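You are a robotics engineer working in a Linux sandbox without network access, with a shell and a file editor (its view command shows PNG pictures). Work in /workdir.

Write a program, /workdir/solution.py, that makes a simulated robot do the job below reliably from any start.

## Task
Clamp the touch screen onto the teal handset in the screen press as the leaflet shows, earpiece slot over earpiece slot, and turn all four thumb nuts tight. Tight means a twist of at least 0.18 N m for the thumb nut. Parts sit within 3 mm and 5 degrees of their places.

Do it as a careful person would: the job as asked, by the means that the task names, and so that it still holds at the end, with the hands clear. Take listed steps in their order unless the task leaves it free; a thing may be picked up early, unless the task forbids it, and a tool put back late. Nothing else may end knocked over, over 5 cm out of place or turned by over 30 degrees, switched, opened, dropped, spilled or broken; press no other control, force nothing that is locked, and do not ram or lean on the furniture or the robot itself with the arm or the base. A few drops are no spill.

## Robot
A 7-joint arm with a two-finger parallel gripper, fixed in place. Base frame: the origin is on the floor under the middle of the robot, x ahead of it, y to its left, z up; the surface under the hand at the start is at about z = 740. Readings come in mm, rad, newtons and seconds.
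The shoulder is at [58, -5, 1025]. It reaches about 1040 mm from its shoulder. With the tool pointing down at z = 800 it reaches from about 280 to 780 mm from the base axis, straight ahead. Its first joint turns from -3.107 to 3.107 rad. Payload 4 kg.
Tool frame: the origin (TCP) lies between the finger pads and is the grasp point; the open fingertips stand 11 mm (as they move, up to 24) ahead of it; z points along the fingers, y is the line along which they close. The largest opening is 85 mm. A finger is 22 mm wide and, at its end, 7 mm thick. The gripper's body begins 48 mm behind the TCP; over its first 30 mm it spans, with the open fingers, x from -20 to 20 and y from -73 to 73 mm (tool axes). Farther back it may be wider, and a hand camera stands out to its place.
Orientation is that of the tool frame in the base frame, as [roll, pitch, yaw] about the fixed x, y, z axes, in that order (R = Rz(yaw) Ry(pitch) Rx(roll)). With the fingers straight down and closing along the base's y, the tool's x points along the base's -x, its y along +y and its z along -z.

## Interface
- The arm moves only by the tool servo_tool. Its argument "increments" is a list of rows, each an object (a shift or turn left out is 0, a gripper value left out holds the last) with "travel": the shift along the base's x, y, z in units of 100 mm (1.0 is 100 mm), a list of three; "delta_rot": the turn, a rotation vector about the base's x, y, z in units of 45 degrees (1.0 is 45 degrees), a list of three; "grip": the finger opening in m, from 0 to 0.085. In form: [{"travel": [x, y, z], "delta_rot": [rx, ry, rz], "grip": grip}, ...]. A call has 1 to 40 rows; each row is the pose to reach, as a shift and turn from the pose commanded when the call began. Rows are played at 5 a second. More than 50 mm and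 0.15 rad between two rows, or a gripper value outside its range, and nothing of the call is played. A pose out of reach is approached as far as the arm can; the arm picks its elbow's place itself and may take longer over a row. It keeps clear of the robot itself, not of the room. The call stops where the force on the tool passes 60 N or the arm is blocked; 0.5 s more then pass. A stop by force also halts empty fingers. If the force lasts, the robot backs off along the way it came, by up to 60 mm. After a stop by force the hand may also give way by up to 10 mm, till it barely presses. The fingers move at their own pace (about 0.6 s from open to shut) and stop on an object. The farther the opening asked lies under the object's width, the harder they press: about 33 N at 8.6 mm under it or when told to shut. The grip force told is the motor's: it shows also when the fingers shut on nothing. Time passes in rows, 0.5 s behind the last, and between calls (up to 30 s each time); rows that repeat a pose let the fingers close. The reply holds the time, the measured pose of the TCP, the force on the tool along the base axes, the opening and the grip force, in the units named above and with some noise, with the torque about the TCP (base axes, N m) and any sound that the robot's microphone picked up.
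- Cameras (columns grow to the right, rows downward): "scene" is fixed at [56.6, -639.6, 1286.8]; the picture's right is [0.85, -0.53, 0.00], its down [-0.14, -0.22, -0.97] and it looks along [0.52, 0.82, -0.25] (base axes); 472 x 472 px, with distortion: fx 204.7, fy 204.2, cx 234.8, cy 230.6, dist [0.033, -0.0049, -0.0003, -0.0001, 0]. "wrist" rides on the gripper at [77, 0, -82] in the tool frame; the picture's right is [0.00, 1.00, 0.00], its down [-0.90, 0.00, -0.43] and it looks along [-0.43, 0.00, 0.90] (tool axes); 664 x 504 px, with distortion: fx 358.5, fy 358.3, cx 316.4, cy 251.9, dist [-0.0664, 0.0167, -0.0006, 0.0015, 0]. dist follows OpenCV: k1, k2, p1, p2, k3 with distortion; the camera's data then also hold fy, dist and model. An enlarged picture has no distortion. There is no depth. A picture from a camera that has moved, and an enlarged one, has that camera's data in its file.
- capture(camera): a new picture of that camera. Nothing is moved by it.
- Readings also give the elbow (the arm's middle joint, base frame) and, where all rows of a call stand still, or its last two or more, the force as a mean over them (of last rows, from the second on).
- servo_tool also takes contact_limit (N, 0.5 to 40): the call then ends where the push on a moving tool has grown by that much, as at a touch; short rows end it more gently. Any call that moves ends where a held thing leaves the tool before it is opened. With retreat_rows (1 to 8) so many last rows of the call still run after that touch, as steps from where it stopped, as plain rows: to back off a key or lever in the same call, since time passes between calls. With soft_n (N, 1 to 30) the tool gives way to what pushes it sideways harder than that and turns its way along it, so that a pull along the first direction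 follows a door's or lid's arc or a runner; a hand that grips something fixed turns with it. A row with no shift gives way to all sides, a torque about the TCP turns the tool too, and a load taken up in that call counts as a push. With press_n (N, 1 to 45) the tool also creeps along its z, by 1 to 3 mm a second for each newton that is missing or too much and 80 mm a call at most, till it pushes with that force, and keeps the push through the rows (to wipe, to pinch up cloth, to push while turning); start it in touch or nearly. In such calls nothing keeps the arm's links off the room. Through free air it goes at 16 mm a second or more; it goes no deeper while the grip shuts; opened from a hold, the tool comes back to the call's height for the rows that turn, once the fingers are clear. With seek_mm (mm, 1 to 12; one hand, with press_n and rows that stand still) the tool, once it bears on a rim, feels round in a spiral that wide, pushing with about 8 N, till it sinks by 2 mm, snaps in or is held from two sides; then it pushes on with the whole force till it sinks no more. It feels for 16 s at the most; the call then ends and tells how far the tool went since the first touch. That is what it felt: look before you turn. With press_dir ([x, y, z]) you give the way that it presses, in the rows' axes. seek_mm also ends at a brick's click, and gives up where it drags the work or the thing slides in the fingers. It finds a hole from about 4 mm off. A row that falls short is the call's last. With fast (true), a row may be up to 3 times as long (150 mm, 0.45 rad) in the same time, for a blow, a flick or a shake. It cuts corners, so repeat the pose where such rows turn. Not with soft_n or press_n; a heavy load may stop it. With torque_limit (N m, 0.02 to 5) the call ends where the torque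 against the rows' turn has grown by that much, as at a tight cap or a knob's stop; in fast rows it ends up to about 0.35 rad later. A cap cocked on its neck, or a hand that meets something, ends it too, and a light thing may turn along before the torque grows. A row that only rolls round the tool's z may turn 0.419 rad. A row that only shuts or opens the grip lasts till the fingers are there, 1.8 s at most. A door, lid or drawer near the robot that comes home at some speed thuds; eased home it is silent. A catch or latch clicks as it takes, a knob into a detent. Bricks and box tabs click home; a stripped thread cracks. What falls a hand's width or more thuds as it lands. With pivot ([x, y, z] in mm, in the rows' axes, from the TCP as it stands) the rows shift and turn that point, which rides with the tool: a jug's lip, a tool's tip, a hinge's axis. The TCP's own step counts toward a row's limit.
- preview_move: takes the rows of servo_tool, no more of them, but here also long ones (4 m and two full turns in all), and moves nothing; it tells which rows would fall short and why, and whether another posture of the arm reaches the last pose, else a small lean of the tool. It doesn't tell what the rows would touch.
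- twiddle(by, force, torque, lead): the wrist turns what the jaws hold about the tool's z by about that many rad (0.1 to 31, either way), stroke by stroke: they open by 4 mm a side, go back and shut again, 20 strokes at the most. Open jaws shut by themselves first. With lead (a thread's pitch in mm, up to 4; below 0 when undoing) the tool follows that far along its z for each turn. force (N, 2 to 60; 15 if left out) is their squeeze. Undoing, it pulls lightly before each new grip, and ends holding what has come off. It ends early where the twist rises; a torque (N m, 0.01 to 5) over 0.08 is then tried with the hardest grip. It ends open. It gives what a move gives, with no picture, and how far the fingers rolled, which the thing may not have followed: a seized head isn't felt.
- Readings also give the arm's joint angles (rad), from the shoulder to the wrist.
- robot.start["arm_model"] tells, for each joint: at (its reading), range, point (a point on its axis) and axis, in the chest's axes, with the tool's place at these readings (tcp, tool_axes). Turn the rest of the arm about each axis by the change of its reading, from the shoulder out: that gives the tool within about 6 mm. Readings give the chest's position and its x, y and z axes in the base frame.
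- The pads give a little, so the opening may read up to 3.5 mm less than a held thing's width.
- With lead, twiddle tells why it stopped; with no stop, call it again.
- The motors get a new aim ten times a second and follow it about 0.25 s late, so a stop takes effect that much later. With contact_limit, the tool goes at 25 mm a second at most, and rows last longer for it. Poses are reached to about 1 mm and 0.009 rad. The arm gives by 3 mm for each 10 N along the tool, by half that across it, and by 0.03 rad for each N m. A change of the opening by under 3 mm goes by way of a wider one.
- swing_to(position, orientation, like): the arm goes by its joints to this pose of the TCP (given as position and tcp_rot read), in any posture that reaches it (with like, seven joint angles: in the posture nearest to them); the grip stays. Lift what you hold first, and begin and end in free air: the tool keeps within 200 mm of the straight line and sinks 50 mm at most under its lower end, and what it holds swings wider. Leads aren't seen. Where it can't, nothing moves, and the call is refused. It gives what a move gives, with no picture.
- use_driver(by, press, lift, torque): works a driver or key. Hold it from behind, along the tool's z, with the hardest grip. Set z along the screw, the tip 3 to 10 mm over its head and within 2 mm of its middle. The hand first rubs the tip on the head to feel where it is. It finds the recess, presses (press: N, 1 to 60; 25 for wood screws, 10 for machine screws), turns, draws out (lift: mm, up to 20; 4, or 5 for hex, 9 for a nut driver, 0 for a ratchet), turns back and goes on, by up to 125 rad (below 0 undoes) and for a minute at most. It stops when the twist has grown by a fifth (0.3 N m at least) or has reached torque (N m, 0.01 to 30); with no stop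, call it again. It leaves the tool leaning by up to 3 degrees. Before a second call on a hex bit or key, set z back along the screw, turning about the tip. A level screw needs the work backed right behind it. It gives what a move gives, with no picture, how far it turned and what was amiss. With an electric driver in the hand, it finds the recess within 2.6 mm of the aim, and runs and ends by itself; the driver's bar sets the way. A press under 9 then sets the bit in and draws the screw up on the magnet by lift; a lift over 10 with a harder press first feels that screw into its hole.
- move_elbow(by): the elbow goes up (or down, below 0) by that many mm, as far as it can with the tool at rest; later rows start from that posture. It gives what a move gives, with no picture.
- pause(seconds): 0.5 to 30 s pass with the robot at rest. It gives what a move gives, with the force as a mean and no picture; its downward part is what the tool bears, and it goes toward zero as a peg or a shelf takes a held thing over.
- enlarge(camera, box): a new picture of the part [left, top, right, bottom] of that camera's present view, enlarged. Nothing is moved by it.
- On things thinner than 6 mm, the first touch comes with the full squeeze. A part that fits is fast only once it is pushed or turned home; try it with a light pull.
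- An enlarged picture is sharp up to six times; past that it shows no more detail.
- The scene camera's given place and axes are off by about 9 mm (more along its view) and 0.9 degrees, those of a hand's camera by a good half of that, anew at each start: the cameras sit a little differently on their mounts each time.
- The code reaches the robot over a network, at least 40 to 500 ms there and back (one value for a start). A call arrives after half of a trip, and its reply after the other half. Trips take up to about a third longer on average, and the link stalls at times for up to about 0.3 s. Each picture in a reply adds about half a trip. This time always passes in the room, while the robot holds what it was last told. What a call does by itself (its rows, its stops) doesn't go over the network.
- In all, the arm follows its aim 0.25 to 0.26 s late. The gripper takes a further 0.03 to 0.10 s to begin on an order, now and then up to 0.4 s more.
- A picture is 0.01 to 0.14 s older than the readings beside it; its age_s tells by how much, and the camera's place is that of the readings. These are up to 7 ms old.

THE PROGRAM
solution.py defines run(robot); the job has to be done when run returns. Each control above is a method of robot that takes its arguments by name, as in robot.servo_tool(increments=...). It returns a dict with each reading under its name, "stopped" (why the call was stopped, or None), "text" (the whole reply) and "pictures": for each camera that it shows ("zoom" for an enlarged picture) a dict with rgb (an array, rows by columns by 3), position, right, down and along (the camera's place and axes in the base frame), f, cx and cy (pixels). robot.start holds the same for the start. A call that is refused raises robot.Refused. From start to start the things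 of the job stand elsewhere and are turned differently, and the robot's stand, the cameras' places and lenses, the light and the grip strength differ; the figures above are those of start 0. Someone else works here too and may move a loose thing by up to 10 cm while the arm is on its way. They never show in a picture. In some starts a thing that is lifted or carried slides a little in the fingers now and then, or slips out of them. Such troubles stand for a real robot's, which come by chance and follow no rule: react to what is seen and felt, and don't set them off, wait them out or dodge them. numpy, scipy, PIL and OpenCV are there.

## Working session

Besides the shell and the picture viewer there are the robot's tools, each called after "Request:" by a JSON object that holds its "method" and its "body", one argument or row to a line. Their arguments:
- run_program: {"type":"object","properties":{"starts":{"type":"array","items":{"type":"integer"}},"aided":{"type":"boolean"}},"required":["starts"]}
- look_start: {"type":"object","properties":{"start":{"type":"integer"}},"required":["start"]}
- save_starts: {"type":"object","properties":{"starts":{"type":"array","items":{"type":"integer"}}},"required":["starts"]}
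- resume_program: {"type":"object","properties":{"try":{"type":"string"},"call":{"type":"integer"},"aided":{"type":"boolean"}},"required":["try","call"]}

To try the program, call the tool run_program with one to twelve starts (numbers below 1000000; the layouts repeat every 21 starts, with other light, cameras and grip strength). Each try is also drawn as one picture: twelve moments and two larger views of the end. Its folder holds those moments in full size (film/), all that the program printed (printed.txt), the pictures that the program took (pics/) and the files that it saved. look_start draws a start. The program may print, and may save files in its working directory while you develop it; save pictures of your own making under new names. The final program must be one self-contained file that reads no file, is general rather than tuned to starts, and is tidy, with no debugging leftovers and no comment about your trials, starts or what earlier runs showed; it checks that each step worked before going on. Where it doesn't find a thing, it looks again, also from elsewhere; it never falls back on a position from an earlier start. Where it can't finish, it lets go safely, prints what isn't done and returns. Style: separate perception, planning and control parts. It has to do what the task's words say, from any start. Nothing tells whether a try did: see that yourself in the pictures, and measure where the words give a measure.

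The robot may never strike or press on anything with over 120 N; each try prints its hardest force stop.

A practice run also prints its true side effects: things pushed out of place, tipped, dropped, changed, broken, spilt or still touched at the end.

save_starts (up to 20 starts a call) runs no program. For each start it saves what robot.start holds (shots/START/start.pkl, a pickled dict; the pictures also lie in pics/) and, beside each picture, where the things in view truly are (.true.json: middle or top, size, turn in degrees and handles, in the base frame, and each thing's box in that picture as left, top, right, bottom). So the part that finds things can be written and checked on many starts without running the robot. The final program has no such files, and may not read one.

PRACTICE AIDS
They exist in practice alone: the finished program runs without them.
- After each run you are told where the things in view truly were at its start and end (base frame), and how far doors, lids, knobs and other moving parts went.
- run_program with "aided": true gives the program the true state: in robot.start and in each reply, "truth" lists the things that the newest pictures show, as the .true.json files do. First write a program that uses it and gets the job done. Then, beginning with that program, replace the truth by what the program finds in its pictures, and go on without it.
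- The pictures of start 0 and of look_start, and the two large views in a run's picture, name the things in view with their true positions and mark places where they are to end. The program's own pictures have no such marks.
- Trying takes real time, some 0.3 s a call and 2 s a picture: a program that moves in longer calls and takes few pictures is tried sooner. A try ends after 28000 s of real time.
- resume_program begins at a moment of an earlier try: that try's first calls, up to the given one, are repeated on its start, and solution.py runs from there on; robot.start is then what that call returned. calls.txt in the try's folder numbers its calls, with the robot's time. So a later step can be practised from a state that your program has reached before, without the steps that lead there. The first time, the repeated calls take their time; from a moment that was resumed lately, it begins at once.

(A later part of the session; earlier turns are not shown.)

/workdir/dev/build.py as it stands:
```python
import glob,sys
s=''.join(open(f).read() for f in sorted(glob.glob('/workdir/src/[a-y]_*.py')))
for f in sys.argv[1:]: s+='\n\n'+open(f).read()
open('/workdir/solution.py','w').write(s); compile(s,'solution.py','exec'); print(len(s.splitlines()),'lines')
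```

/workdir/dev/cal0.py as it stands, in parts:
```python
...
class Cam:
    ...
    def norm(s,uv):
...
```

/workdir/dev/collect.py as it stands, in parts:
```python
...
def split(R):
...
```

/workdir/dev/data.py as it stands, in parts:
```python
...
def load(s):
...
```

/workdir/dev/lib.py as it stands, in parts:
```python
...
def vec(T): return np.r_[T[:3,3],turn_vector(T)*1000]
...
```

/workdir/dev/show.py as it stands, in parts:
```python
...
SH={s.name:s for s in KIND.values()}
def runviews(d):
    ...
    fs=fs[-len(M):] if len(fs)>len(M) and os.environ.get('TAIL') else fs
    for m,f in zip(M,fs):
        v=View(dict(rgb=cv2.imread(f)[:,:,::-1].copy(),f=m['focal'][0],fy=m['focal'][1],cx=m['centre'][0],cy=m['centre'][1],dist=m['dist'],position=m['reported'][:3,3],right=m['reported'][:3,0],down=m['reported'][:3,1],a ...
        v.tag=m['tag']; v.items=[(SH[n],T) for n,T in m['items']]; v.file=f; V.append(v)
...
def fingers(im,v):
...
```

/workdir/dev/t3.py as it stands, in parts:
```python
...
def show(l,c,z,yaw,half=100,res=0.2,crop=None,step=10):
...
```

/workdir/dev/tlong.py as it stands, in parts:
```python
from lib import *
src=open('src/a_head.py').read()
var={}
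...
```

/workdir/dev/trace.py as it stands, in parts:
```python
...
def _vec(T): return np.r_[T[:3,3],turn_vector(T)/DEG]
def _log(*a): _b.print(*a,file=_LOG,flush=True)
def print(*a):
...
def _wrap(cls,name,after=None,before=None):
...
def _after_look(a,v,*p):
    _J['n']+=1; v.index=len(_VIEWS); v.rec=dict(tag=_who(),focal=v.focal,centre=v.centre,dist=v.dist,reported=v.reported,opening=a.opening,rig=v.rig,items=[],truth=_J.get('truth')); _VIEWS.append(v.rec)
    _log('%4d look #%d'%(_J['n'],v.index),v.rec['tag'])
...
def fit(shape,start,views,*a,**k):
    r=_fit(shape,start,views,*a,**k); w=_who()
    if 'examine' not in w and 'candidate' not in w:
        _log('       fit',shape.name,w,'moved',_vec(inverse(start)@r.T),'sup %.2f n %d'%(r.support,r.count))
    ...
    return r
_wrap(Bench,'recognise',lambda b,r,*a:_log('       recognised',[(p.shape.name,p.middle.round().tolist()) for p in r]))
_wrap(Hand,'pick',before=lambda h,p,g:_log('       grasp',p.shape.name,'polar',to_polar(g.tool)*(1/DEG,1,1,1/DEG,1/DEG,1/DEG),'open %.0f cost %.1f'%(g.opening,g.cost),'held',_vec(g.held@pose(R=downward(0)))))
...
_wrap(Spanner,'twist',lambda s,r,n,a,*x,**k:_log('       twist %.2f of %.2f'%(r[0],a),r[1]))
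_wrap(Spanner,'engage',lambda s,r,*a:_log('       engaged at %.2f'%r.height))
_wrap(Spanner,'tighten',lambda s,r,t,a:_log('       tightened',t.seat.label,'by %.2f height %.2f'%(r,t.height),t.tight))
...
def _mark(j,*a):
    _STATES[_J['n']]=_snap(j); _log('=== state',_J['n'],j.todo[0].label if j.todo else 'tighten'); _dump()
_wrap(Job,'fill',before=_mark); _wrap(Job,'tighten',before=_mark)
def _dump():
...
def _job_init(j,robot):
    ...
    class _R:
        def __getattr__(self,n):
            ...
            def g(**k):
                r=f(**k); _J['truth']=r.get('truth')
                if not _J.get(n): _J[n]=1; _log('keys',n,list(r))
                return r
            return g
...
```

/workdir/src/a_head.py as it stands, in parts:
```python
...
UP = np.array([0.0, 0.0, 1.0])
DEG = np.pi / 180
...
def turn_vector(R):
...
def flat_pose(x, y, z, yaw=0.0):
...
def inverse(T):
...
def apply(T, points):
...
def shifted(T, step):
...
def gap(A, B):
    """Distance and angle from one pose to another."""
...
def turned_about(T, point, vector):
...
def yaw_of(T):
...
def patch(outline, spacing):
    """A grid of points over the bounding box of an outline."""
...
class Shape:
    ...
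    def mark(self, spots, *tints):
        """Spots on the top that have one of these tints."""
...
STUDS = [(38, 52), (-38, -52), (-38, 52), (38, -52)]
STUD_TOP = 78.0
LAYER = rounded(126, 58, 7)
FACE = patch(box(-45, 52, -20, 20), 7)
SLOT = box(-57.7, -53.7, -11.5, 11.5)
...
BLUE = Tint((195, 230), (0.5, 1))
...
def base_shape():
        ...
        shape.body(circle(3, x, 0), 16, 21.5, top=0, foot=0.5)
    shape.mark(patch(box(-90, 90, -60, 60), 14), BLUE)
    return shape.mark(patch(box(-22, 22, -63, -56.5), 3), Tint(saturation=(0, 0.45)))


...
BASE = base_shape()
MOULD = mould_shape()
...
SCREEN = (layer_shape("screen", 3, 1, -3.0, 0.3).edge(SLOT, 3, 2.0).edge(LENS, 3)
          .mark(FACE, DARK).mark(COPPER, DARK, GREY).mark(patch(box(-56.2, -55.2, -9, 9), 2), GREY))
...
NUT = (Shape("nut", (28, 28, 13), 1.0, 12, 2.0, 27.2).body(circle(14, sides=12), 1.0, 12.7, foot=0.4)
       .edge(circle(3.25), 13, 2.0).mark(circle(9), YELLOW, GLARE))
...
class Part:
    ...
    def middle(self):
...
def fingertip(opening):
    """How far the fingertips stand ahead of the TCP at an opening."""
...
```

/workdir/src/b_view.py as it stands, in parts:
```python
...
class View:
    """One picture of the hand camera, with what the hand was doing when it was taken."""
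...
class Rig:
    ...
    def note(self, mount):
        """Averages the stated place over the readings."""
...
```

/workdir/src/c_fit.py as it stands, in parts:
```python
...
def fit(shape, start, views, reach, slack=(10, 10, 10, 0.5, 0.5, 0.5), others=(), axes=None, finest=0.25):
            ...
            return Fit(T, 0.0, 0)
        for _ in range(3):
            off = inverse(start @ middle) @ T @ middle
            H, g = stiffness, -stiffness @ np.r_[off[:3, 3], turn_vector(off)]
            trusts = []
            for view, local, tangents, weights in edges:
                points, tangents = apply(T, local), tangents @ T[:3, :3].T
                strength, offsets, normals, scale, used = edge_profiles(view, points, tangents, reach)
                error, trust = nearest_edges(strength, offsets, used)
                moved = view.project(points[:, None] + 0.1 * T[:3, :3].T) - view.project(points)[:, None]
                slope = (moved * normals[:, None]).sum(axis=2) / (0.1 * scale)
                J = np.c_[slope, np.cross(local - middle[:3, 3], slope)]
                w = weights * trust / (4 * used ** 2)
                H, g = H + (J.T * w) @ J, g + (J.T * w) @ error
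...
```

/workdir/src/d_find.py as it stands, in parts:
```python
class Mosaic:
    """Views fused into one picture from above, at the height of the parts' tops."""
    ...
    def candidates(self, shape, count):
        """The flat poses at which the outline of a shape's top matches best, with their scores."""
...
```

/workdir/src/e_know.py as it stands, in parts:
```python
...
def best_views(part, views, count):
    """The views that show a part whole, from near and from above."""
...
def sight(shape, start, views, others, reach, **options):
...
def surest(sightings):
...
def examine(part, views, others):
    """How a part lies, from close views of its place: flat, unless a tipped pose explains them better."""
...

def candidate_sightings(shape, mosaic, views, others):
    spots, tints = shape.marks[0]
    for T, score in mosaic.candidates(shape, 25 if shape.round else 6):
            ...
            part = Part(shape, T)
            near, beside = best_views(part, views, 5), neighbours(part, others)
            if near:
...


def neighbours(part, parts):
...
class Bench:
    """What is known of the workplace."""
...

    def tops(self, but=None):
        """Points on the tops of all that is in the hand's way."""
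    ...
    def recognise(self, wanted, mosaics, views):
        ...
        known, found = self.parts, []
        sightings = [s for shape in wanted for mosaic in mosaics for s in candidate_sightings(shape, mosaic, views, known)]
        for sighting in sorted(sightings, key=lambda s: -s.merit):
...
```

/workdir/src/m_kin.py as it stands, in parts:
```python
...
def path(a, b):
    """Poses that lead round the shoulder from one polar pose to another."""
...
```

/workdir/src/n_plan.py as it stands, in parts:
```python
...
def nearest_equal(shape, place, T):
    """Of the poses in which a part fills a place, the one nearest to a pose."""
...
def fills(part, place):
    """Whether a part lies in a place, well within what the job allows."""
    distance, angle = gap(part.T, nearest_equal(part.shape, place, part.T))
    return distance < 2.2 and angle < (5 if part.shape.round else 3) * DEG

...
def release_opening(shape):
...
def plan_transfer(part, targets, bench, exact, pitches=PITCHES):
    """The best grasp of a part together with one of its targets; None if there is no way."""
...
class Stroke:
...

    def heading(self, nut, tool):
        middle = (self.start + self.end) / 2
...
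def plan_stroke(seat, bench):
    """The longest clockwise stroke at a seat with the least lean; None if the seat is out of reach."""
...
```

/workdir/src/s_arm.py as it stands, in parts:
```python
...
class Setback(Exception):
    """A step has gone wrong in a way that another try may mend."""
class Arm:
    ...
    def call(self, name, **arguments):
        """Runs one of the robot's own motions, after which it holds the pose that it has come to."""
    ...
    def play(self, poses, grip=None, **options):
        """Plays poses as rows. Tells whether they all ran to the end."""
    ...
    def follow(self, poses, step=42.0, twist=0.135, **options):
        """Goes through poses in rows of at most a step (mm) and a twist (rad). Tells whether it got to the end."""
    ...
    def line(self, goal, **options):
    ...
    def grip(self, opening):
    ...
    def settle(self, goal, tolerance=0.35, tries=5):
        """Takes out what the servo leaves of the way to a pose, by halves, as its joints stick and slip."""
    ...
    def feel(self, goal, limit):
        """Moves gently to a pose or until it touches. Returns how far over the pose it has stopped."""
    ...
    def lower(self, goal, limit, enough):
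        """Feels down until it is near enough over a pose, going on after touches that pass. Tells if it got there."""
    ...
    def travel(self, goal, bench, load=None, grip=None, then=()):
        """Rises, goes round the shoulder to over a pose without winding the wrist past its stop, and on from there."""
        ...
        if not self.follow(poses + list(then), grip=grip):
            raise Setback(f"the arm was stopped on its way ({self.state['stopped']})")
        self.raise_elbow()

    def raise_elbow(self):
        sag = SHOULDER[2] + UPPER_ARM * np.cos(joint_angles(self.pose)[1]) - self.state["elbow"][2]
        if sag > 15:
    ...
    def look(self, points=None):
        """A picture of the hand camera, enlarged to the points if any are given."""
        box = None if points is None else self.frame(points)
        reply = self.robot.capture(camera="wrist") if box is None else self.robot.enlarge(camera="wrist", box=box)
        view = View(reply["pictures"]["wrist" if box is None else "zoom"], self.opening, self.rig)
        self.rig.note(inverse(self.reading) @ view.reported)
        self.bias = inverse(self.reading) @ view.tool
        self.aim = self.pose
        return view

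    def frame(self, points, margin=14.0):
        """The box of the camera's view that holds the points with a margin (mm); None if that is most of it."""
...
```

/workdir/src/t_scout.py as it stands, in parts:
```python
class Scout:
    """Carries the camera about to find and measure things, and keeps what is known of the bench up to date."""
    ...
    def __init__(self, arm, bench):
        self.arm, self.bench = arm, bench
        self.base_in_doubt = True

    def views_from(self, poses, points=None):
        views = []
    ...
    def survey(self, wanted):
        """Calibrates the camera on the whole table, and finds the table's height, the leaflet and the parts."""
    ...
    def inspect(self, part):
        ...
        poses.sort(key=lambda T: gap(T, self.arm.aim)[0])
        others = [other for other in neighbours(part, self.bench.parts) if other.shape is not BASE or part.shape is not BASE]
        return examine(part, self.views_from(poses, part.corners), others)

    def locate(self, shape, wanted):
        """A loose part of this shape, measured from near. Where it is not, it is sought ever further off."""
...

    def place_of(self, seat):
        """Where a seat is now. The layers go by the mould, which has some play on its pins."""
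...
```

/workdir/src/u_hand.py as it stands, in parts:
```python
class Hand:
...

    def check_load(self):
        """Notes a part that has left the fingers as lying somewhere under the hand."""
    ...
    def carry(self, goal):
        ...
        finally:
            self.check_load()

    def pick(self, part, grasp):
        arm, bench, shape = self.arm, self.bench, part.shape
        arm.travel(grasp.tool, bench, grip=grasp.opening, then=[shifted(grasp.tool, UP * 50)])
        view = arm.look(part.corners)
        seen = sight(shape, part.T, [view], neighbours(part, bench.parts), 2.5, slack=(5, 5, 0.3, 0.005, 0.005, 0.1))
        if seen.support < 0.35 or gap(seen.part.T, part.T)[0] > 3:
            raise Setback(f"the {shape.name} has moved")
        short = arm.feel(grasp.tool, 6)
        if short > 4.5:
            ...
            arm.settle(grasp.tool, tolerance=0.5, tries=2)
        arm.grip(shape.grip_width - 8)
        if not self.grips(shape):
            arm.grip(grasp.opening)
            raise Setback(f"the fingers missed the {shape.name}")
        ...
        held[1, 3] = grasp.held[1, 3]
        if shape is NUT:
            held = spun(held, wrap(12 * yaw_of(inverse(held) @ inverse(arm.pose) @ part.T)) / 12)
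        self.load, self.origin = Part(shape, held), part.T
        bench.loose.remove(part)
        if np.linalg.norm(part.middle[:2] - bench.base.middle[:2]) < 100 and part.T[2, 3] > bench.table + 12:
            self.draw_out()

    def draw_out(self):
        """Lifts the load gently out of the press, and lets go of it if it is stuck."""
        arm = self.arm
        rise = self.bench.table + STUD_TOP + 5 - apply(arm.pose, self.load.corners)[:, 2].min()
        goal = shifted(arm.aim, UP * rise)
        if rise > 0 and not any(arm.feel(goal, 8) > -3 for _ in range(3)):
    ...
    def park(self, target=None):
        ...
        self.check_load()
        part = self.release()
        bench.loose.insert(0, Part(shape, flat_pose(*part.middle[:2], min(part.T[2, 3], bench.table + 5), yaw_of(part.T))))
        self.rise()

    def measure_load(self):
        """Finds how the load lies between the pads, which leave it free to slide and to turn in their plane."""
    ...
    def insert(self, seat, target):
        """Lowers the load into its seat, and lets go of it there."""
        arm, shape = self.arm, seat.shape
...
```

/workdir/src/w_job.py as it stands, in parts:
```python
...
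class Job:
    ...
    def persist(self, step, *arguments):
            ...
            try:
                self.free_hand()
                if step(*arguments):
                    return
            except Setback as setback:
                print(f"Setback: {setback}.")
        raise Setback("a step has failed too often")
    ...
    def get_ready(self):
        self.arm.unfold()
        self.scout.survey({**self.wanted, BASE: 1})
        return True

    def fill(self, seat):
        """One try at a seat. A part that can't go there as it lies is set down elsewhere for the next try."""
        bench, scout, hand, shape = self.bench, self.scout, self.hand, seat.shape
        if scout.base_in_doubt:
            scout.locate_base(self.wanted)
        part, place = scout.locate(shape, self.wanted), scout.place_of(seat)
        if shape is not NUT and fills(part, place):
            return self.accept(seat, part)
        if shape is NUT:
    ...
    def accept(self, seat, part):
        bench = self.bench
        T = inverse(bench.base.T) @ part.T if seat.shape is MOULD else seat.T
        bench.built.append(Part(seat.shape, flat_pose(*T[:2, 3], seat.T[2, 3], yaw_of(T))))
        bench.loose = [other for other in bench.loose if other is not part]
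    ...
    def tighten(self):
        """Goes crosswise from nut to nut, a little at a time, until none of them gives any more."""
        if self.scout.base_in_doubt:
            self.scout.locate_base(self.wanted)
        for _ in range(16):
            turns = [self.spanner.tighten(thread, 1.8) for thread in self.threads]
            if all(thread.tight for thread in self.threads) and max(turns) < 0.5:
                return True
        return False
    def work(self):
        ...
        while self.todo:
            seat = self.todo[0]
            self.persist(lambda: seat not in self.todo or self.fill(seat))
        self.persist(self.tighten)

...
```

```bash
cd /workdir && cat > dev/ed.py <<'E'
def sub(p,a,b):
    p='/workdir/'+p; s=open(p).read(); assert s.count(a)==1,(p,a,s.count(a)); open(p,'w').write(s.replace(a,b))
E
cat > src/v_nuts.py <<'E'


LEAD = 1.0 / (2 * np.pi)  # mm that a nut sinks per rad
STIFFNESS = 2.2  # N per mm that the arm gives along the tool


@dataclass
class Thread:
    """A nut on its stud, and the height of its underside in the base's frame."""
    seat: Seat
    height: float
    tight: bool = False

    def pose(self, bench):
        return bench.base.T @ pose((*self.seat.T[:2, 3], self.height))

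    @property
    def way(self):
        """How far the nut stands over its seat."""
        return self.height - self.seat.T[2, 3]


class Spanner:
    """Turns the thumb nuts with the fingers, stroke by stroke."""

    OPEN = 38.0
    SNUG, TIGHT = 0.12, 0.28  # N m

    def __init__(self, arm, bench, scout, hand):
        self.arm, self.bench, self.scout, self.hand = arm, bench, scout, hand

    def stroke_at(self, place):
        stroke = plan_stroke(place, self.bench)
        if stroke is None:
            raise Setback("a stud is out of reach")
        return stroke

    def twist(self, nut, angle, pace, lead=LEAD, **options):
        """Turns the hand clockwise about a nut's axis, by a pace (rad) a row. Returns how far, and if all the way."""
        start, axis = self.arm.aim, nut[:3, 2]
        count = int(np.ceil(abs(angle) / pace))
        poses = [shifted(turned_about(start, nut[:3, 3], -axis * a), -axis * a * lead)
                 for a in np.linspace(0, angle, count + 1)[1:]]
        whole = self.arm.follow(poses, twist=1.02 * pace, **options)
        half = count // 2
        return angle * (half + 1) / count - turn_vector(self.arm.pose @ inverse(poses[half])) @ axis, whole

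    def engage(self, seat, target, stroke):
        """Sets the held nut on its stud and turns it until it holds. Returns the nut, let go of."""
        arm, hand = self.arm, self.hand
        for attempt in range(3):
            tool, _ = hand.line_up(seat, target)
            place = self.scout.place_of(seat)
            axis = place[:3, 2]
            if not arm.lower(shifted(tool, axis * (THREAD_TOP - 2.5 - seat.T[2, 3])), 5, 3.8) or attempt:
                hand.seek()
            hand.check_load()
            arm.line(shifted(arm.aim, -axis * (5 - arm.force @ axis) / STIFFNESS))
            turned, whole = self.twist(place, stroke.heading(place, arm.aim) - stroke.end, 0.13, torque_limit=self.SNUG)
            if not whole:
                self.twist(place, -max(turned, 0.2), 0.13)
            elif self.holds(axis):
                nut = hand.leave()
                nut.T = place @ pose(UP * (THREAD_TOP - turned * LEAD - seat.T[2, 3]))
                return nut
            hand.draw_out()
        raise Setback("the nut doesn't take the thread")

    def holds(self, axis):
        """Whether the nut in the fingers stays on its stud under a light pull."""
        arm, start = self.arm, self.arm.pose
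        for _ in range(6):
            pull = -arm.force @ axis
            if (arm.pose - start)[:3, 3] @ axis > 2.5:
                break
            if pull > 4:
                arm.line(shifted(arm.aim, -axis * pull / STIFFNESS))
                return True
            arm.line(shifted(arm.aim, axis * (6.5 - pull) / STIFFNESS))
        self.hand.check_load()
        return False

    def approach(self, thread, angle):
        """Brings the open fingers round a nut, ready to turn it by an angle. Returns the stroke and the nut's height."""
        arm, bench = self.arm, self.bench
        stroke = self.stroke_at(thread.pose(bench))
        heading = stroke.beginning(angle)
        arm.travel(stroke.tool(thread.pose(bench), heading), bench, grip=self.OPEN)
        self.scout.track_press()
        height = self.seen_height(thread)
        if arm.feel(stroke.tool(thread.pose(bench), heading), 6) > 4:
            raise Setback("the fingers met something beside a nut")
        return stroke, height

    def seen_height(self, thread):
        nut = self.scout.sight_on_stud(thread.pose(self.bench))
        if not nut.sure:
            raise Setback(f"{thread.seat.label} can't be made out on its stud")
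        return (inverse(self.bench.base.T) @ nut.part.T)[2, 3]

    def turn(self, thread, stroke, angle, torque, pace):
        """Turns a nut that is between the fingers by an angle at most. Returns how far, and whether it resisted."""
        arm, total = self.arm, 0.0
        quick = 0.4 if stroke.pitch == 0 else 0.13
        while total < angle - 0.1:
            nut, start = thread.pose(self.bench), stroke.beginning(angle - total)
            if arm.opening < self.OPEN - 3:
                arm.grip(self.OPEN)
            back = stroke.heading(nut, arm.aim) - start
            if abs(back) > 0.05:
                self.twist(nut, back, quick, lead=0)
            arm.settle(stroke.tool(nut, start), tolerance=0.6, tries=3)
            if not self.hand.close_on(NUT):
                arm.grip(self.OPEN)
                raise Setback("the fingers missed a nut on its stud")
            turned, whole = self.twist(nut, min(angle - total, start - stroke.end), min(pace, quick), torque_limit=torque)
            total += turned
            thread.height -= turned * LEAD
            if not whole:
                return total, True
        return total, False

    def let_go(self):
        self.arm.grip(self.OPEN)
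        self.hand.rise()

    def run_down(self, thread):
        """Spins a nut down to just over its collar. Tells whether it has followed the fingers there."""
        angle = (thread.way - 0.1) / LEAD
        stroke, before = self.approach(thread, angle)
        turned, _ = self.turn(thread, stroke, angle, self.SNUG, 0.4)
        self.let_go()
        self.scout.track_press()
        lag = turned * LEAD - (before - self.seen_height(thread))
        if lag > 1.5:
            thread.height += lag
        return thread.way < 1.2

    def tighten(self, thread, angle):
        """Goes to a nut and turns it on by an angle at most. Returns how far it went."""
        stroke, _ = self.approach(thread, angle)
        turned, thread.tight = self.turn(thread, stroke, angle, self.TIGHT, 0.08)
        self.let_go()
        return turned
E
cd dev && python3 - <<'E'
from ed import sub
sub('src/a_head.py','STUD_TOP = 78.0\n','STUD_TOP = 78.0\nTHREAD_TOP = 76.3  # the underside of a nut that is set on a stud\n')
sub('src/n_plan.py','''    def heading(self, nut, tool):''','''    def beginning(self, angle):
        """The heading from which to turn by an angle, or as far as one stroke goes."""
        return min((self.start + self.end + angle) / 2, self.start)

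    def heading(self, nut, tool):''')
sub('src/n_plan.py','''    """Whether a part lies in a place, well within what the job allows."""
    distance, angle = gap(part.T, nearest_equal(part.shape, place, part.T))
''','''    """Whether a part lies in a place, well within what the job allows. A nut may be anywhere on the thread."""
    if part.shape is NUT:
        place = place @ pose(UP * np.clip((inverse(place) @ part.T)[2, 3], 0, 4.8))
    distance, angle = gap(part.T, nearest_equal(part.shape, place, part.T))
''')
sub('src/s_arm.py','''            raise Setback(f"the arm was stopped on its way ({self.state['stopped']})")
        self.raise_elbow()
''','''            raise Setback(f"the arm was stopped on its way ({self.state['stopped']})")
        if gap(self.pose, self.aim)[0] > 3:
            self.play([self.aim] * 3)
        self.raise_elbow()
''')
sub('src/s_arm.py','''        box = None if points is None else self.frame(points)
        reply = self.robot.capture(camera="wrist") if box is None else self.robot.enlarge(camera="wrist", box=box)
        view = View(reply["pictures"]["wrist" if box is None else "zoom"], self.opening, self.rig)
        self.rig.note(inverse(self.reading) @ view.reported)
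        self.bias = inverse(self.reading) @ view.tool
        self.aim = self.pose
        return view
''','''        for _ in range(3):
            box = None if points is None else self.frame(points)
            reply = self.robot.capture(camera="wrist") if box is None else self.robot.enlarge(camera="wrist", box=box)
            view = View(reply["pictures"]["wrist" if box is None else "zoom"], self.opening, self.rig)
            if gap(view.tool, self.reading)[0] < 1.4 + 2 / (1 + self.rig.samples):
                self.rig.note(inverse(self.reading) @ view.reported)
                self.bias = inverse(self.reading) @ view.tool
                break
            self.play([self.aim] * 2)
        self.aim = self.pose
        return view
''')
sub('src/s_arm.py','"""A picture of the hand camera, enlarged to the points if any are given."""','"""A picture of the hand camera at rest, enlarged to the points if any are given."""')
sub('src/t_scout.py','''    def place_of(self, seat):''','''    def sight_on_stud(self, T):
        """A sighting, from where the camera is, of a nut on its stud at about this pose."""
        view = self.arm.look(apply(T, NUT.corners))
        others = [part for part in self.bench.press if part.shape is not NUT or gap(part.T, T)[0] > 20]
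        return surest(sight(NUT, T @ flat_pose(0, 0, z, yaw), [view], others, 2.0, slack=(0.3, 0.3, 3, 0.01, 0.01, 0.3))
                      for z in (0, -2.5, 2.5) for yaw in (0, np.pi / 12))

    def sight_in_seat(self, shape, T):
        """A sighting, from where the camera is, of a part that was let go of in the press at this pose."""
        if shape is NUT:
            return self.sight_on_stud(T)
        view = self.arm.look(apply(T, shape.corners))
        return sight(shape, T, [view], self.bench.press, 2.0, slack=(3, 3, 3, 0.03, 0.03, 0.05))

    def place_of(self, seat):''')
sub('src/u_hand.py','''    def check_load(self):''','''    def close_on(self, shape):
        self.arm.grip(shape.grip_width - 13)
        return self.grips(shape)

    def check_load(self):''')
sub('src/u_hand.py','''        arm.grip(shape.grip_width - 8)
        if not self.grips(shape):
''','''        if not self.close_on(shape):
''')
sub('src/u_hand.py','''            self.check_load()
            self.bench.loose.insert(0, self.release())
            raise Setback("a part is stuck in the press")

    def release(self):
        """Opens the fingers. Returns the part as it was last held."""
        part, self.load = Part(self.load.shape, self.arm.pose @ self.load.T), None
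        self.arm.grip(max(release_opening(part.shape), self.arm.opening + 8))
        return part
''','''            self.leave()
            raise Setback("a part is stuck in the press")

    def leave(self):
        """Lets go of the load and rises from it. Returns the part as it was last held."""
        self.check_load()
        part, self.load = Part(self.load.shape, self.arm.pose @ self.load.T), None
        self.bench.loose.insert(0, part)
        self.arm.grip(max(release_opening(part.shape), self.arm.opening + 8))
        self.rise()
        return part
''')
sub('src/u_hand.py','''        self.check_load()
        part = self.release()
        bench.loose.insert(0, Part(shape, flat_pose(*part.middle[:2], min(part.T[2, 3], bench.table + 5), yaw_of(part.T))))
        self.rise()
''','''        part = self.leave()
        part.T = flat_pose(*part.middle[:2], min(part.T[2, 3], bench.table + 5), yaw_of(part.T))
''')
sub('src/u_hand.py','''        """Lowers the load into its seat, and lets go of it there."""''','''        """Lowers the load into its seat. Returns the part, let go of there."""''')
sub('src/u_hand.py','''                part = self.release()
                self.bench.loose.insert(0, part)
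                self.rise()
                return part
''','''                part = self.leave()
                part.T = nearest_equal(shape, self.scout.place_of(seat), part.T)
                return part
''')
sub('src/w_job.py','''                self.free_hand()
                if step(*arguments):
''','''                self.free_hand()
                if self.scout.base_in_doubt:
                    self.scout.locate_base(self.wanted)
                if step(*arguments):
''')
sub('src/w_job.py','''        self.scout.survey({**self.wanted, BASE: 1})
        return True
''','''        self.scout.survey({**self.wanted, BASE: 1})
        self.scout.base_in_doubt = True
        return True
''')
sub('src/t_scout.py','''        self.base_in_doubt = True

    def views_from''','''        self.base_in_doubt = False

    def views_from''')
sub('src/w_job.py','''        if scout.base_in_doubt:
            scout.locate_base(self.wanted)
        part, place = scout.locate(shape, self.wanted), scout.place_of(seat)
        if shape is not NUT and fills(part, place):
''','''        part, place = scout.locate(shape, self.wanted), scout.place_of(seat)
        if fills(part, place):
''')
sub('src/w_job.py','''        if shape is NUT:
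            self.threads.append(self.spanner.engage(seat, grasp.target, stroke))
            self.accept(seat, None)
            self.spanner.run_down(self.threads[-1], stroke)
            return True
        part = hand.insert(seat, grasp.target)
        start = nearest_equal(shape, scout.place_of(seat), part.T)
        view = self.arm.look(apply(start, shape.corners))
        seen = sight(shape, start, [view], bench.press, 2.0, slack=(3, 3, 3, 0.03, 0.03, 0.05))
        part.T = seen.part.T if seen.sure else start
        return seen.sure and fills(part, start) and self.accept(seat, part)
''','''        part = self.spanner.engage(seat, grasp.target, stroke) if shape is NUT else hand.insert(seat, grasp.target)
        seen = scout.sight_in_seat(shape, part.T)
        placed = seen.sure and fills(seen.part, scout.place_of(seat))
        if seen.sure and not (placed and shape is NUT):
            part.T = seen.part.T
        return placed and self.accept(seat, part)
''')
sub('src/w_job.py','''        T = inverse(bench.base.T) @ part.T if seat.shape is MOULD else seat.T
''','''        found = inverse(bench.base.T) @ part.T
        if seat.shape is NUT:
            self.threads.append(Thread(seat, min(found[2, 3], THREAD_TOP)))
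        T = found if seat.shape is MOULD else seat.T
''')
sub('src/w_job.py','''        if self.scout.base_in_doubt:
            self.scout.locate_base(self.wanted)
        for _ in range(16):''','''        for _ in range(16):''')
sub('src/w_job.py','''            seat = self.todo[0]
            self.persist(lambda: seat not in self.todo or self.fill(seat))
''','''            self.persist(self.fill, self.todo[0])
        for thread in self.threads:
            self.persist(self.spanner.run_down, thread)
''')
sub('dev/trace.py',"_wrap(Spanner,'engage',lambda s,r,*a:_log('       engaged at %.2f'%r.height))","_wrap(Spanner,'seen_height',lambda s,r,t:_log('       height',t.seat.label,'seen %.2f believed %.2f'%(r,t.height)))")
sub('dev/trace.py',"_wrap(Job,'tighten',before=_mark)","_wrap(Job,'tighten',before=_mark); _wrap(Spanner,'run_down',before=lambda *a:_mark(_J['job']))")
sub('dev/trace.py',"if 'examine' not in w and 'candidate' not in w:","if 'examine' not in w and 'candidate' not in w and 'sight_on_stud' not in w:")
sub('dev/trace.py',"_wrap(Bench,'recognise'","""def _seat_log(s,r,shape,T):
    _log('       in seat',shape.name,_vec(inverse(T)@r.part.T),'sup %.2f lik %.2f'%(r.support,r.likeness))
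_wrap(Scout,'sight_in_seat',_seat_log)
_wrap(Bench,'recognise'""")
sub('dev/trace.py',"""                r=f(**k); _J['truth']=r.get('truth')
                if not _J.get(n): _J[n]=1; _log('keys',n,list(r))
""","""                r=f(**k); _J['truth']=r.get('truth'); _J['n']+=1; _J['pic']=_J.get('pic',0)+1
""")
sub('dev/trace.py',"_J['n']+=1; v.index=len(_VIEWS); v.rec=dict(","v.index=len(_VIEWS); v.rec=dict(call=_J['n'],pic=_J['pic'],")
sub('dev/show.py',"    for m,f in zip(M,fs):\n","    for k,m in enumerate(M):\n        f=fs[m['pic']-1 if 'pic' in m else k]\n")
E
cd .. && python3 - <<'E'
import pickle
S=pickle.load(open('runs/017_start2/states.pkl','rb')); print(sorted(S)); k=max(S)
open('dev/resume.py','w').write('RESUME=%r\n'%{**S[k],'call':k})
print(k,S[k]['threads'])
E
cat > dev/x6.py <<'E'
def _tighten(j):
    sp,arm,b=j.spanner,j.arm,j.bench; out=open('x6.txt','w')
    P=lambda *a:_b.print(*a,file=out,flush=True)
    def yaws():
        j.arm.look(); return [(t['centre'],t['yaw']) for t in _J['truth'] if t['name']=='thumb nut']
    def creep(th,angle,top,step=0.1):
        stroke,_=sp.approach(th,angle); nut=th.pose(b)
        arm.settle(stroke.tool(nut,stroke.beginning(angle)),0.5,4); j.hand.close_on(NUT); tot=0; L=[]
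        while tot<angle:
            t,w=sp.twist(nut,step,0.05); tot+=step; L.append('%.2f/%.0f'%(arm.state['torque'][2],arm.opening*10))
            if 'heard' in arm.state: L.append(str(arm.state['heard']))
            if abs(arm.state['torque'][2])>top: break
        th.height-=tot*LEAD; sp.let_go(); P(th.seat.label,'%.2f'%th.height,' '.join(L)); P('   ',[y for c,y in yaws() if np.linalg.norm(np.array(c[:2])-nut[:2,3])<9])
    for th in j.threads: sp.tighten(th,3.0)
    for r in range(3):
        for th in j.threads: creep(th,1.8,0.3)
    for th in j.threads: creep(th,1.0,0.3,0.04)
    for top in (0.45,0.6,0.8,1.2):
        for th in j.threads: creep(th,3.0,top)
    P(_J['truth'])
    return True
Job.tighten=_tighten
Spanner.run_down=lambda *a:True
E
python3 dev/build.py dev/trace.py dev/resume.py dev/x6.py
```

```text
[58, 86, 109, 130, 155, 174, 198, 218, 235, 257, 281, 296, 318, 383, 443, 502, 518, 577]
577 [np.float64(71.1990085929755), np.float64(71.20034331658026), np.float64(71.20024779139142), np.float64(71.19999179520576)]
2016 lines
```

Request:
{"method": "resume_program", "body": {
  "try": "017_start2",
  "call": 577,
  "aided": true
}}

```text
start 2: the program ran to its end; ended at 2805 s after 1399 calls; force stops 0; side effects: none; picture: runs/019_start2/film.png
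truly, at the start (base frame, mm): press base middle [388.0, 457.0, 779.0], turned 134.0 degrees; alignment mould middle [656.0, 269.0, 759.0], turned 123.0 degrees; glued teal handset middle [95.0, 594.0, 756.0], turned -54.0 degrees; touch screen middle [28.0, 545.0, 754.0], turned -54.0 degrees; silicone pad middle [229.0, 692.0, 756.0], turned -54.0 degrees; pressure plate middle [162.0, 643.0, 758.0], turned -54.0 degrees; clamp bar middle [230.0, 347.0, 746.0], turned 27.0 degrees; clamp bar middle [362.0, 215.0, 751.0], turned 73.0 degrees; nylon collar middle [360.0, 115.0, 744.0], turned 77.0 degrees; nylon collar middle [441.0, 71.0, 748.0], turned 15.0 degrees; nylon collar middle [431.0, 318.0, 744.0], turned -134.0 degrees; nylon collar middle [552.0, 390.0, 749.0], turned 121.0 degrees; thumb nut middle [279.0, 197.0, 746.0], turned -133.0 degrees; thumb nut middle [516.0, 17.0, 747.0], turned 167.0 degrees; thumb nut middle [586.0, 446.0, 746.0], turned 11.0 degrees; thumb nut middle [581.0, 39.0, 746.0], turned -29.0 degrees
truly, at the end (base frame, mm): press base middle [366.0, 463.0, 779.0], turned 125.0 degrees; alignment mould middle [365.0, 463.0, 770.0], turned -55.0 degrees; glued teal handset middle [365.0, 463.0, 767.0], turned 125.0 degrees; touch screen middle [366.0, 463.0, 772.0], turned 125.0 degrees; silicone pad middle [365.0, 463.0, 776.0], turned -55.0 degrees; pressure plate middle [366.0, 463.0, 784.0], turned -55.0 degrees; clamp bar middle [343.0, 493.0, 795.0], turned -55.0 degrees; clamp bar middle [387.0, 431.0, 795.0], turned 125.0 degrees; nylon collar middle [345.0, 402.0, 806.0], turned 101.0 degrees; nylon collar middle [386.0, 523.0, 806.0], turned 71.0 degrees; nylon collar middle [301.0, 464.0, 805.0], turned 110.0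 degrees; thumb nut middle [386.0, 524.0, 817.0], turned -11.0 degrees; thumb nut middle [301.0, 464.0, 816.0], turned -24.0 degrees; thumb nut middle [345.0, 402.0, 817.0], turned -147.0 degrees; thumb nut middle [430.0, 461.0, 817.0], turned 165.0 degrees; layer parts board middle [123.0, 614.0, 746.0], turned -54.0 degrees
1732 Setback: the press is not where it was.
1742 The base is not where it was expected; looking for it.
1858 Setback: the base can't be found.
1975 Setback: the base can't be found.
2089 Setback: the base can't be found.
2204 Setback: the base can't be found.
2320 Setback: the base can't be found.
2438 Setback: the base can't be found.
2553 Setback: the base can't be found.
2670 Setback: the base can't be found.
2791 Setback: the base can't be found.
2791 Stopping: a step has failed too often.
2805 Not done: tightening the nuts.
```

```bash
cd /workdir; cut -c1-330 runs/019_start2/x6.txt; grep -n "height\|>>>\|examine\|recognised" runs/019_start2/trace.txt | tail -42 | head -24 | cut -c1-200
```

```text
nut 1 70.44 0.10/260 0.17/260 0.14/260 0.11/260 0.14/260 0.14/260 0.13/260 0.14/260 0.14/260 0.16/260 0.20/260 0.18/260 0.15/260 0.26/260 0.22/260 0.25/260 0.19/260 0.22/260
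    [-14.0]
nut 2 70.44 0.15/270 0.06/270 0.11/270 0.06/270 0.10/270 0.09/270 0.12/270 0.17/270 0.11/270 0.12/270 0.15/270 0.17/270 0.16/270 0.14/270 0.21/270 0.17/268 0.15/268 0.28/268
    [164.0]
nut 3 70.44 0.07/277 -0.03/277 0.05/277 0.03/277 0.00/277 0.05/277 0.03/277 0.03/277 0.02/277 0.00/277 0.07/277 0.00/277 0.03/277 0.04/277 0.04/277 0.03/277 0.05/277 0.08/277
    [-42.0]
nut 4 70.44 -0.02/279 0.07/279 0.03/279 0.02/279 0.03/279 0.05/279 0.02/279 0.05/279 0.07/279 0.06/279 0.06/279 0.03/279 0.05/279 0.06/279 0.07/279 0.08/279 0.07/279 0.08/279
    [94.0]
nut 1 70.39 0.07/267 0.14/259 0.60/259
    [-16.0]
nut 2 70.40 0.30/259 0.67/263
    [164.0]
nut 3 70.17 0.00/278 0.09/278 0.04/278 0.07/278 0.06/278 0.11/278 0.05/278 0.06/278 0.05/278 0.02/278 0.04/278 0.07/278 0.07/278 0.03/278 0.11/278 0.05/278 0.55/278
    [-138.0]
nut 4 70.17 0.07/268 0.06/268 0.05/268 0.03/268 0.10/268 0.08/268 0.08/268 0.10/268 0.09/268 0.06/268 0.07/268 0.10/268 0.08/268 0.12/268 0.13/268 0.09/268 0.61/270
    [-2.0]
nut 1 70.34 0.03/271 -0.09/265 0.62/257
    [-16.0]
nut 2 70.37 0.30/260 0.62/269
    [164.0]
nut 3 70.15 0.63/273
    [-138.0]
nut 4 70.15 0.69/269
    [-2.0]
nut 1 70.33 0.63/272
    [-16.0]
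nut 2 70.37 0.46/283
    [164.0]
nut 3 70.10 0.17/277 0.13/271 0.05/271 0.05/268 -0.07/263 0.09/261 0.30/261 0.49/261
    [-138.0]
nut 4 70.14 0.31/279
    [-2.0]
nut 1 70.30 0.30/261 0.70/269
    [-16.0]
nut 2 70.35 0.63/271
    [164.0]
nut 3 70.00 0.39/281 0.29/281 0.13/277 0.03/265 0.29/261 0.76/264
    [-138.0]
nut 4 70.13 0.54/277
    [-2.0]
nut 1 70.27 0.48/261 0.72/268
    [-16.0]
nut 2 70.33 0.62/272
    [164.0]
nut 3 69.91 0.39/282 0.28/282 0.10/271 0.03/269 0.35/259 0.79/263
    [-138.0]
nut 4 70.02 0.48/277 0.18/281 0.23/276 0.07/271 -0.06/261 0.48/260 0.77/263
    [-4.0]
nut 1 69.79 0.53/262 0.67/269 0.58/276 0.44/276 0.33/280 0.21/276 0.06/274 -0.01/264 0.62/261 0.65/267 0.58/275 0.40/281 0.32/281 0.14/276 0.10/268 0.09/260 0.73/260 0.69/270 0.53/277 0.41/280 0.18/280 0.13/276 -0.09/267 0.15/258 0.69/258 0.68/270 0.56/276 0.44/276 0.37/281 0.16/275
    [-19.0]
nut 2 70.21 0.57/274 0.53/274 0.37/280 0.26/280 0.16/279 0.06/268 0.13/258 0.82/264
    [161.0]
nut 3 69.43 0.49/282 0.30/282 0.20/275 0.06/273 -0.04/262 0.64/260 0.64/265 0.58/276 0.41/282 0.32/282 0.14/275 0.05/271 0.03/258 0.71/266 0.63/272 0.57/279 0.45/280 0.23/280 0.15/275 0.06/269 0.17/259 0.76/265 0.66/271 0.54/275 0.40/280 0.29/280 0.17/275 0.04/267 0.07/260 0.57/260
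    [-144.0]
nut 4 69.91 0.51/276 0.37/279 0.26/279 0.23/276 0.03/272 0.15/261 0.82/267
    [-8.0]
nut 1 69.32 -0.05/265 0.36/256 0.79/263 0.61/272 0.51/274 0.35/279 0.23/278 0.15/271 -0.09/266 0.50/261 0.69/268 0.57/272 0.45/278 0.34/279 0.15/276 0.09/273 -0.02/263 0.58/258 0.70/270 0.55/275 0.39/281 0.38/281 0.17/276 0.08/273 0.01/262 0.62/262 0.63/267 0.51/276 0.43/280 0.30/280
    [-22.0]
nut 2 69.73 0.72/266 0.53/272 0.53/276 0.37/280 0.25/279 0.12/272 -0.04/265 0.34/257 0.72/261 0.57/271 0.48/276 0.38/282 0.30/276 0.19/271 0.01/270 0.15/260 0.68/262 0.64/269 0.59/279 0.50/280 0.10/272 0.21/266 0.25/261 0.43/255 0.01/139 0.00/139 0.02/139 0.02/143 0.06/143 0.03/143
    []
756:1071 look #87 approach/seen_height/sight_on_stud
757:       height nut 3 seen 70.96 believed 69.91
832:1115 look #90 approach/seen_height/sight_on_stud
833:       height nut 4 seen 71.39 believed 70.02
859:1133 look #93 approach/seen_height/sight_on_stud
860:       height nut 1 seen 71.94 believed 69.79
932:1174 look #96 approach/seen_height/sight_on_stud
933:       height nut 2 seen 70.47 believed 70.21
1005:>>> Setback: the press is not where it was.
1011:       examine base at [376.55 458.6  734.25] yaw -50.2 tilt 3.3 moved [-5.93  1.28 -5.16] sup 0.13 lik 0.15
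1016:       examine base at [377.38 459.92 728.07] yaw 128.2 tilt 0.8 moved [ -5.31   2.86 -11.33] sup 0.12 lik 0.09
1017:>>> The base is not where it was expected; looking for it.
1026:       recognised []
1068:       recognised []
1111:       recognised []
1112:>>> Setback: the base can't be found.
1154:       recognised []
1195:       recognised []
1196:>>> Setback: the base can't be found.
1238:       recognised []
1279:       recognised []
1280:>>> Setback: the base can't be found.
1322:       recognised []
1365:       recognised []
```

```bash
cd /workdir/dev && export OMP_NUM_THREADS=1 && python3 - <<'E'
from ed import sub
sub('src/a_head.py','''    shape.mark(patch(box(-90, 90, -60, 60), 14), BLUE)
''','''    corner = patch(box(58, 92, 44, 64), 7)
    shape.mark(np.vstack([corner * signs for signs in itertools.product((-1, 1), repeat=2)]), BLUE)
''')
sub('src/e_know.py','''def candidate_sightings(shape, mosaic, views, others):
''','''def candidate_sightings(shape, mosaic, views, bench):
''')
sub('src/e_know.py','near, beside = best_views(part, views, 5), neighbours(part, others)','near, beside = best_views(part, views, 5), bench.around(part)')
sub('src/e_know.py','''    def tops(self, but=None):''','''    def around(self, part):
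        """The things that may hide some of a part; a base carries what is built on it."""
        if part.shape is BASE:
            return neighbours(part, self.loose) + [Part(rider.shape, part.T @ rider.T) for rider in self.built]
        return neighbours(part, self.parts)

    def tops(self, but=None):''')
sub('src/e_know.py','candidate_sightings(shape, mosaic, views, known)]','candidate_sightings(shape, mosaic, views, self)]')
sub('src/t_scout.py','''        others = [other for other in neighbours(part, self.bench.parts) if other.shape is not BASE or part.shape is not BASE]
        return examine(part, self.views_from(poses, part.corners), others)
''','''        return examine(part, self.views_from(poses, part.corners), self.bench.around(part))
''')
sub('src/u_hand.py','[view], neighbours(part, bench.parts), 2.5,','[view], bench.around(part), 2.5,')
sub('src/v_nuts.py','SNUG, TIGHT = 0.12, 0.28','SNUG, TIGHT = 0.15, 0.42')
sub('src/w_job.py','''        """Goes crosswise from nut to nut, a little at a time, until none of them gives any more."""
        for _ in range(16):
            turns = [self.spanner.tighten(thread, 1.8) for thread in self.threads]
            if all(thread.tight for thread in self.threads) and max(turns) < 0.5:
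                return True
        return False
''','''        """Goes crosswise from nut to nut, a little at a time, until a last round finds that none of them gives."""
        for _ in range(8):
            slack = [thread for thread in self.threads if not thread.tight]
            turns = [self.spanner.tighten(thread, 2.4) for thread in slack or self.threads]
            if not slack and max(turns) < 0.9:
                return True
            if min(thread.way for thread in self.threads) < -4:
                break
        return False
''')
E
cd .. && cat > dev/tbase.py <<'E'
from show import *
d='runs/019_start2'; M=pickle.load(open(d+'/views.pkl','rb')); S=pickle.load(open(d+'/states.pkl','rb')); st=S[max(S)]
print(len(M),len(glob.glob(d+'/pics/*.png')),[(i,m['tag']) for i,m in enumerate(M) if 95<i<126 and (i==0 or m['tag']!=M[i-1]['tag'])])
V=runviews(d)
b=Bench(table=st['table']); b.built=[Part(SH[n],np.array(T)) for n,T in st['built']]
i=[k for k,v in enumerate(V) if 'search_about' in v.tag][:4]; vs=[V[k] for k in i]
p=np.array([380,457.])
for views,mos in ((vs,Mosaic(vs,p-230,p+230,b.table+15)),(V[i[-1]+1:i[-1]+20],Mosaic(V[i[-1]+1:i[-1]+20],*Scout.AREA,b.table+15))):
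    print([(T[:2,3],round(float(s),2)) for T,s in mos.candidates(BASE,3)])
    for s in candidate_sightings(BASE,mos,views,b): print(vec(s.part.T),yaw_of(s.part.T)/DEG,s.support,s.likeness,s.merit)
E
python3 dev/tbase.py
```

```text
Traceback (most recent call last):
  File "/workdir/dev/tbase.py", line 2, in <module>
    d='runs/019_start2'; M=pickle.load(open(d+'/views.pkl','rb')); S=pickle.load(open(d+'/states.pkl','rb')); st=S[max(S)]
                                                                                                                   ~~~^^^
ValueError: max() iterable argument is empty
```

```bash
cd /workdir && export OMP_NUM_THREADS=1 && sed -i "s#S=pickle.load(open(d+'/states.pkl','rb'))#S=pickle.load(open('runs/017_start2/states.pkl','rb'))#" dev/tbase.py && ls runs/019_start2/pics | head -4; ls runs/019_start2/pics | wc -l; TAIL=1 python3 dev/tbase.py
```

```text
1003_wrist.json
1003_wrist.png
1005_zoom.json
1005_zoom.png
900
449 450 [(96, 'approach/seen_height/sight_on_stud'), (97, '_tighten/creep/yaws'), (98, 'creep/approach/track_press'), (99, 'locate_base/inspect/views_from'), (101, 'locate/inspect/views_from'), (103, 'locate/search_about/views_from'), (107, 'locate/search_all/views_from')]Traceback (most recent call last):
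  File "/workdir/dev/tbase.py", line 4, in <module>
    V=runviews(d)
  File "/workdir/dev/show.py", line 7, in runviews
    f=fs[m['pic']-1 if 'pic' in m else k]
      ~~^^^^^^^^^^^^^^^^^^^^^^^^^^^^^^^^^
IndexError: list index out of range
```

```bash
cd /workdir && export OMP_NUM_THREADS=1 && python3 - <<'E'
import pickle,glob,os
M=pickle.load(open('runs/019_start2/views.pkl','rb')); print([(m['call'],m['pic']) for m in M[:4]+M[-3:]])
print(sorted((os.path.basename(f) for f in glob.glob('runs/019_start2/pics/*.png')),key=lambda f:int(f.split('_')[0]))[:6])
E
ls runs/017_start2/pics | sort -n | head -8
```

```text
[(586, 1), (587, 2), (597, 3), (598, 4), (1969, 448), (1971, 449), (1973, 450)]
['638_zoom.png', '639_zoom.png', '650_zoom.png', '651_zoom.png', '661_zoom.png', '662_zoom.png']
000_scene.json
000_scene.png
000_wrist.json
000_wrist.png
003_wrist.json
003_wrist.png
006_wrist.json
006_wrist.png
```

```bash
cd /workdir && export OMP_NUM_THREADS=1 && python3 dev/tbase.py; grep -c . runs/017_start2/calls.txt; sed -n '575,590p' runs/019_start2/calls.txt | tr '\n' ';'
```

```text
449 450 [(96, 'approach/seen_height/sight_on_stud'), (97, '_tighten/creep/yaws'), (98, 'creep/approach/track_press'), (99, 'locate_base/inspect/views_from'), (101, 'locate/inspect/views_from'), (103, 'locate/search_about/views_from'), (107, 'locate/search_all/views_from')]
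[(array([364.5, 462.5]), 0.51), (array([333. , 510.5]), 0.35), (array([325.5, 470. ]), 0.33)]
[ 364.44  462.8   739.44  -15.06   -9.19 2182.22] 125.0321045047342 0.5873785348053642 0.784208717566871 0.5873785348053642
[(array([365., 462.]), 0.55), (array([200. , 670.5]), 0.41), (array([ 39.5, 553.5]), 0.37)]
[ 364.63  462.41  740.28   12.93   11.21 2182.87] 125.0698633684613 0.6087681933341598 0.6720045988338671 0.591725483544588
745
575 951.3 s servo_tool;576 954.0 s move_elbow;577 954.8 s servo_tool;578 955.6 s servo_tool;579 956.3 s servo_tool;580 957.1 s servo_tool;581 957.9 s servo_tool;582 958.6 s servo_tool;583 959.4 s servo_tool;584 965.0 s servo_tool;585 966.8 s move_elbow;586 966.8 s enlarge;587 967.1 s enlarge;588 969.7 s servo_tool;589 970.6 s servo_tool;590 978.4 s servo_tool;
```

```bash
cd /workdir && cat > dev/x7.py <<'E'
def _work(j):
    out=open('x7.txt','w'); P=lambda *a:_b.print(*a,file=out,flush=True)
    arm,b,hand,sc=j.arm,j.bench,j.hand,j.scout
    j.persist(j.get_ready); sc.locate_base(j.wanted)
    j.move_aside(sc.locate(SCREEN,j.wanted))
    for gh,sq in [(-3,13),(-1,13),(-6,13),(-3,4),(-1,4),(-3,6),(-6,4),(0,13),(-3,13)]:
        try:
            part=sc.locate(SCREEN,j.wanted); SCREEN.grip_height=gh
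            g=plan_transfer(part,[part.T],b,True)
            def close(shape):
                arm.grip(shape.grip_width-sq); P('   closed',arm.pose[2,3]+0-fingertip(58)-part.T[2,3],arm.force,arm.opening,arm.state['gripper_force']); return hand.grips(shape)
            hand.close_on=close
            P('gh',gh,'squeeze',sq,'at',part.T[:3,3])
            hand.pick(part,g); T=arm.aim.copy()
            arm.line(shifted(T,UP*20),step=10); P('   up',arm.opening,arm.state['gripper_force'],arm.state['stopped'])
            hand.check_load()
            for k in range(3):
                arm.follow([shifted(T,(40,0,20)),shifted(T,(-40,0,20)),shifted(T,(0,0,20))]); arm.call('pause',seconds=4)
                P('   moved',arm.opening,arm.state['gripper_force'],arm.state['stopped']); hand.check_load()
            h=hand.load.T.copy(); hand.measure_load(); P('   in hand',_vec(inverse(h)@hand.load.T), 'tips under underside',fingertip(58)-hand.load.T[2,3])
            hand.park(part.T)
        except Setback as e:
            P('   setback',e); j.free_hand()
Job.work=_work
E
python3 dev/build.py dev/trace.py dev/x7.py
```

```text
2023 lines
```

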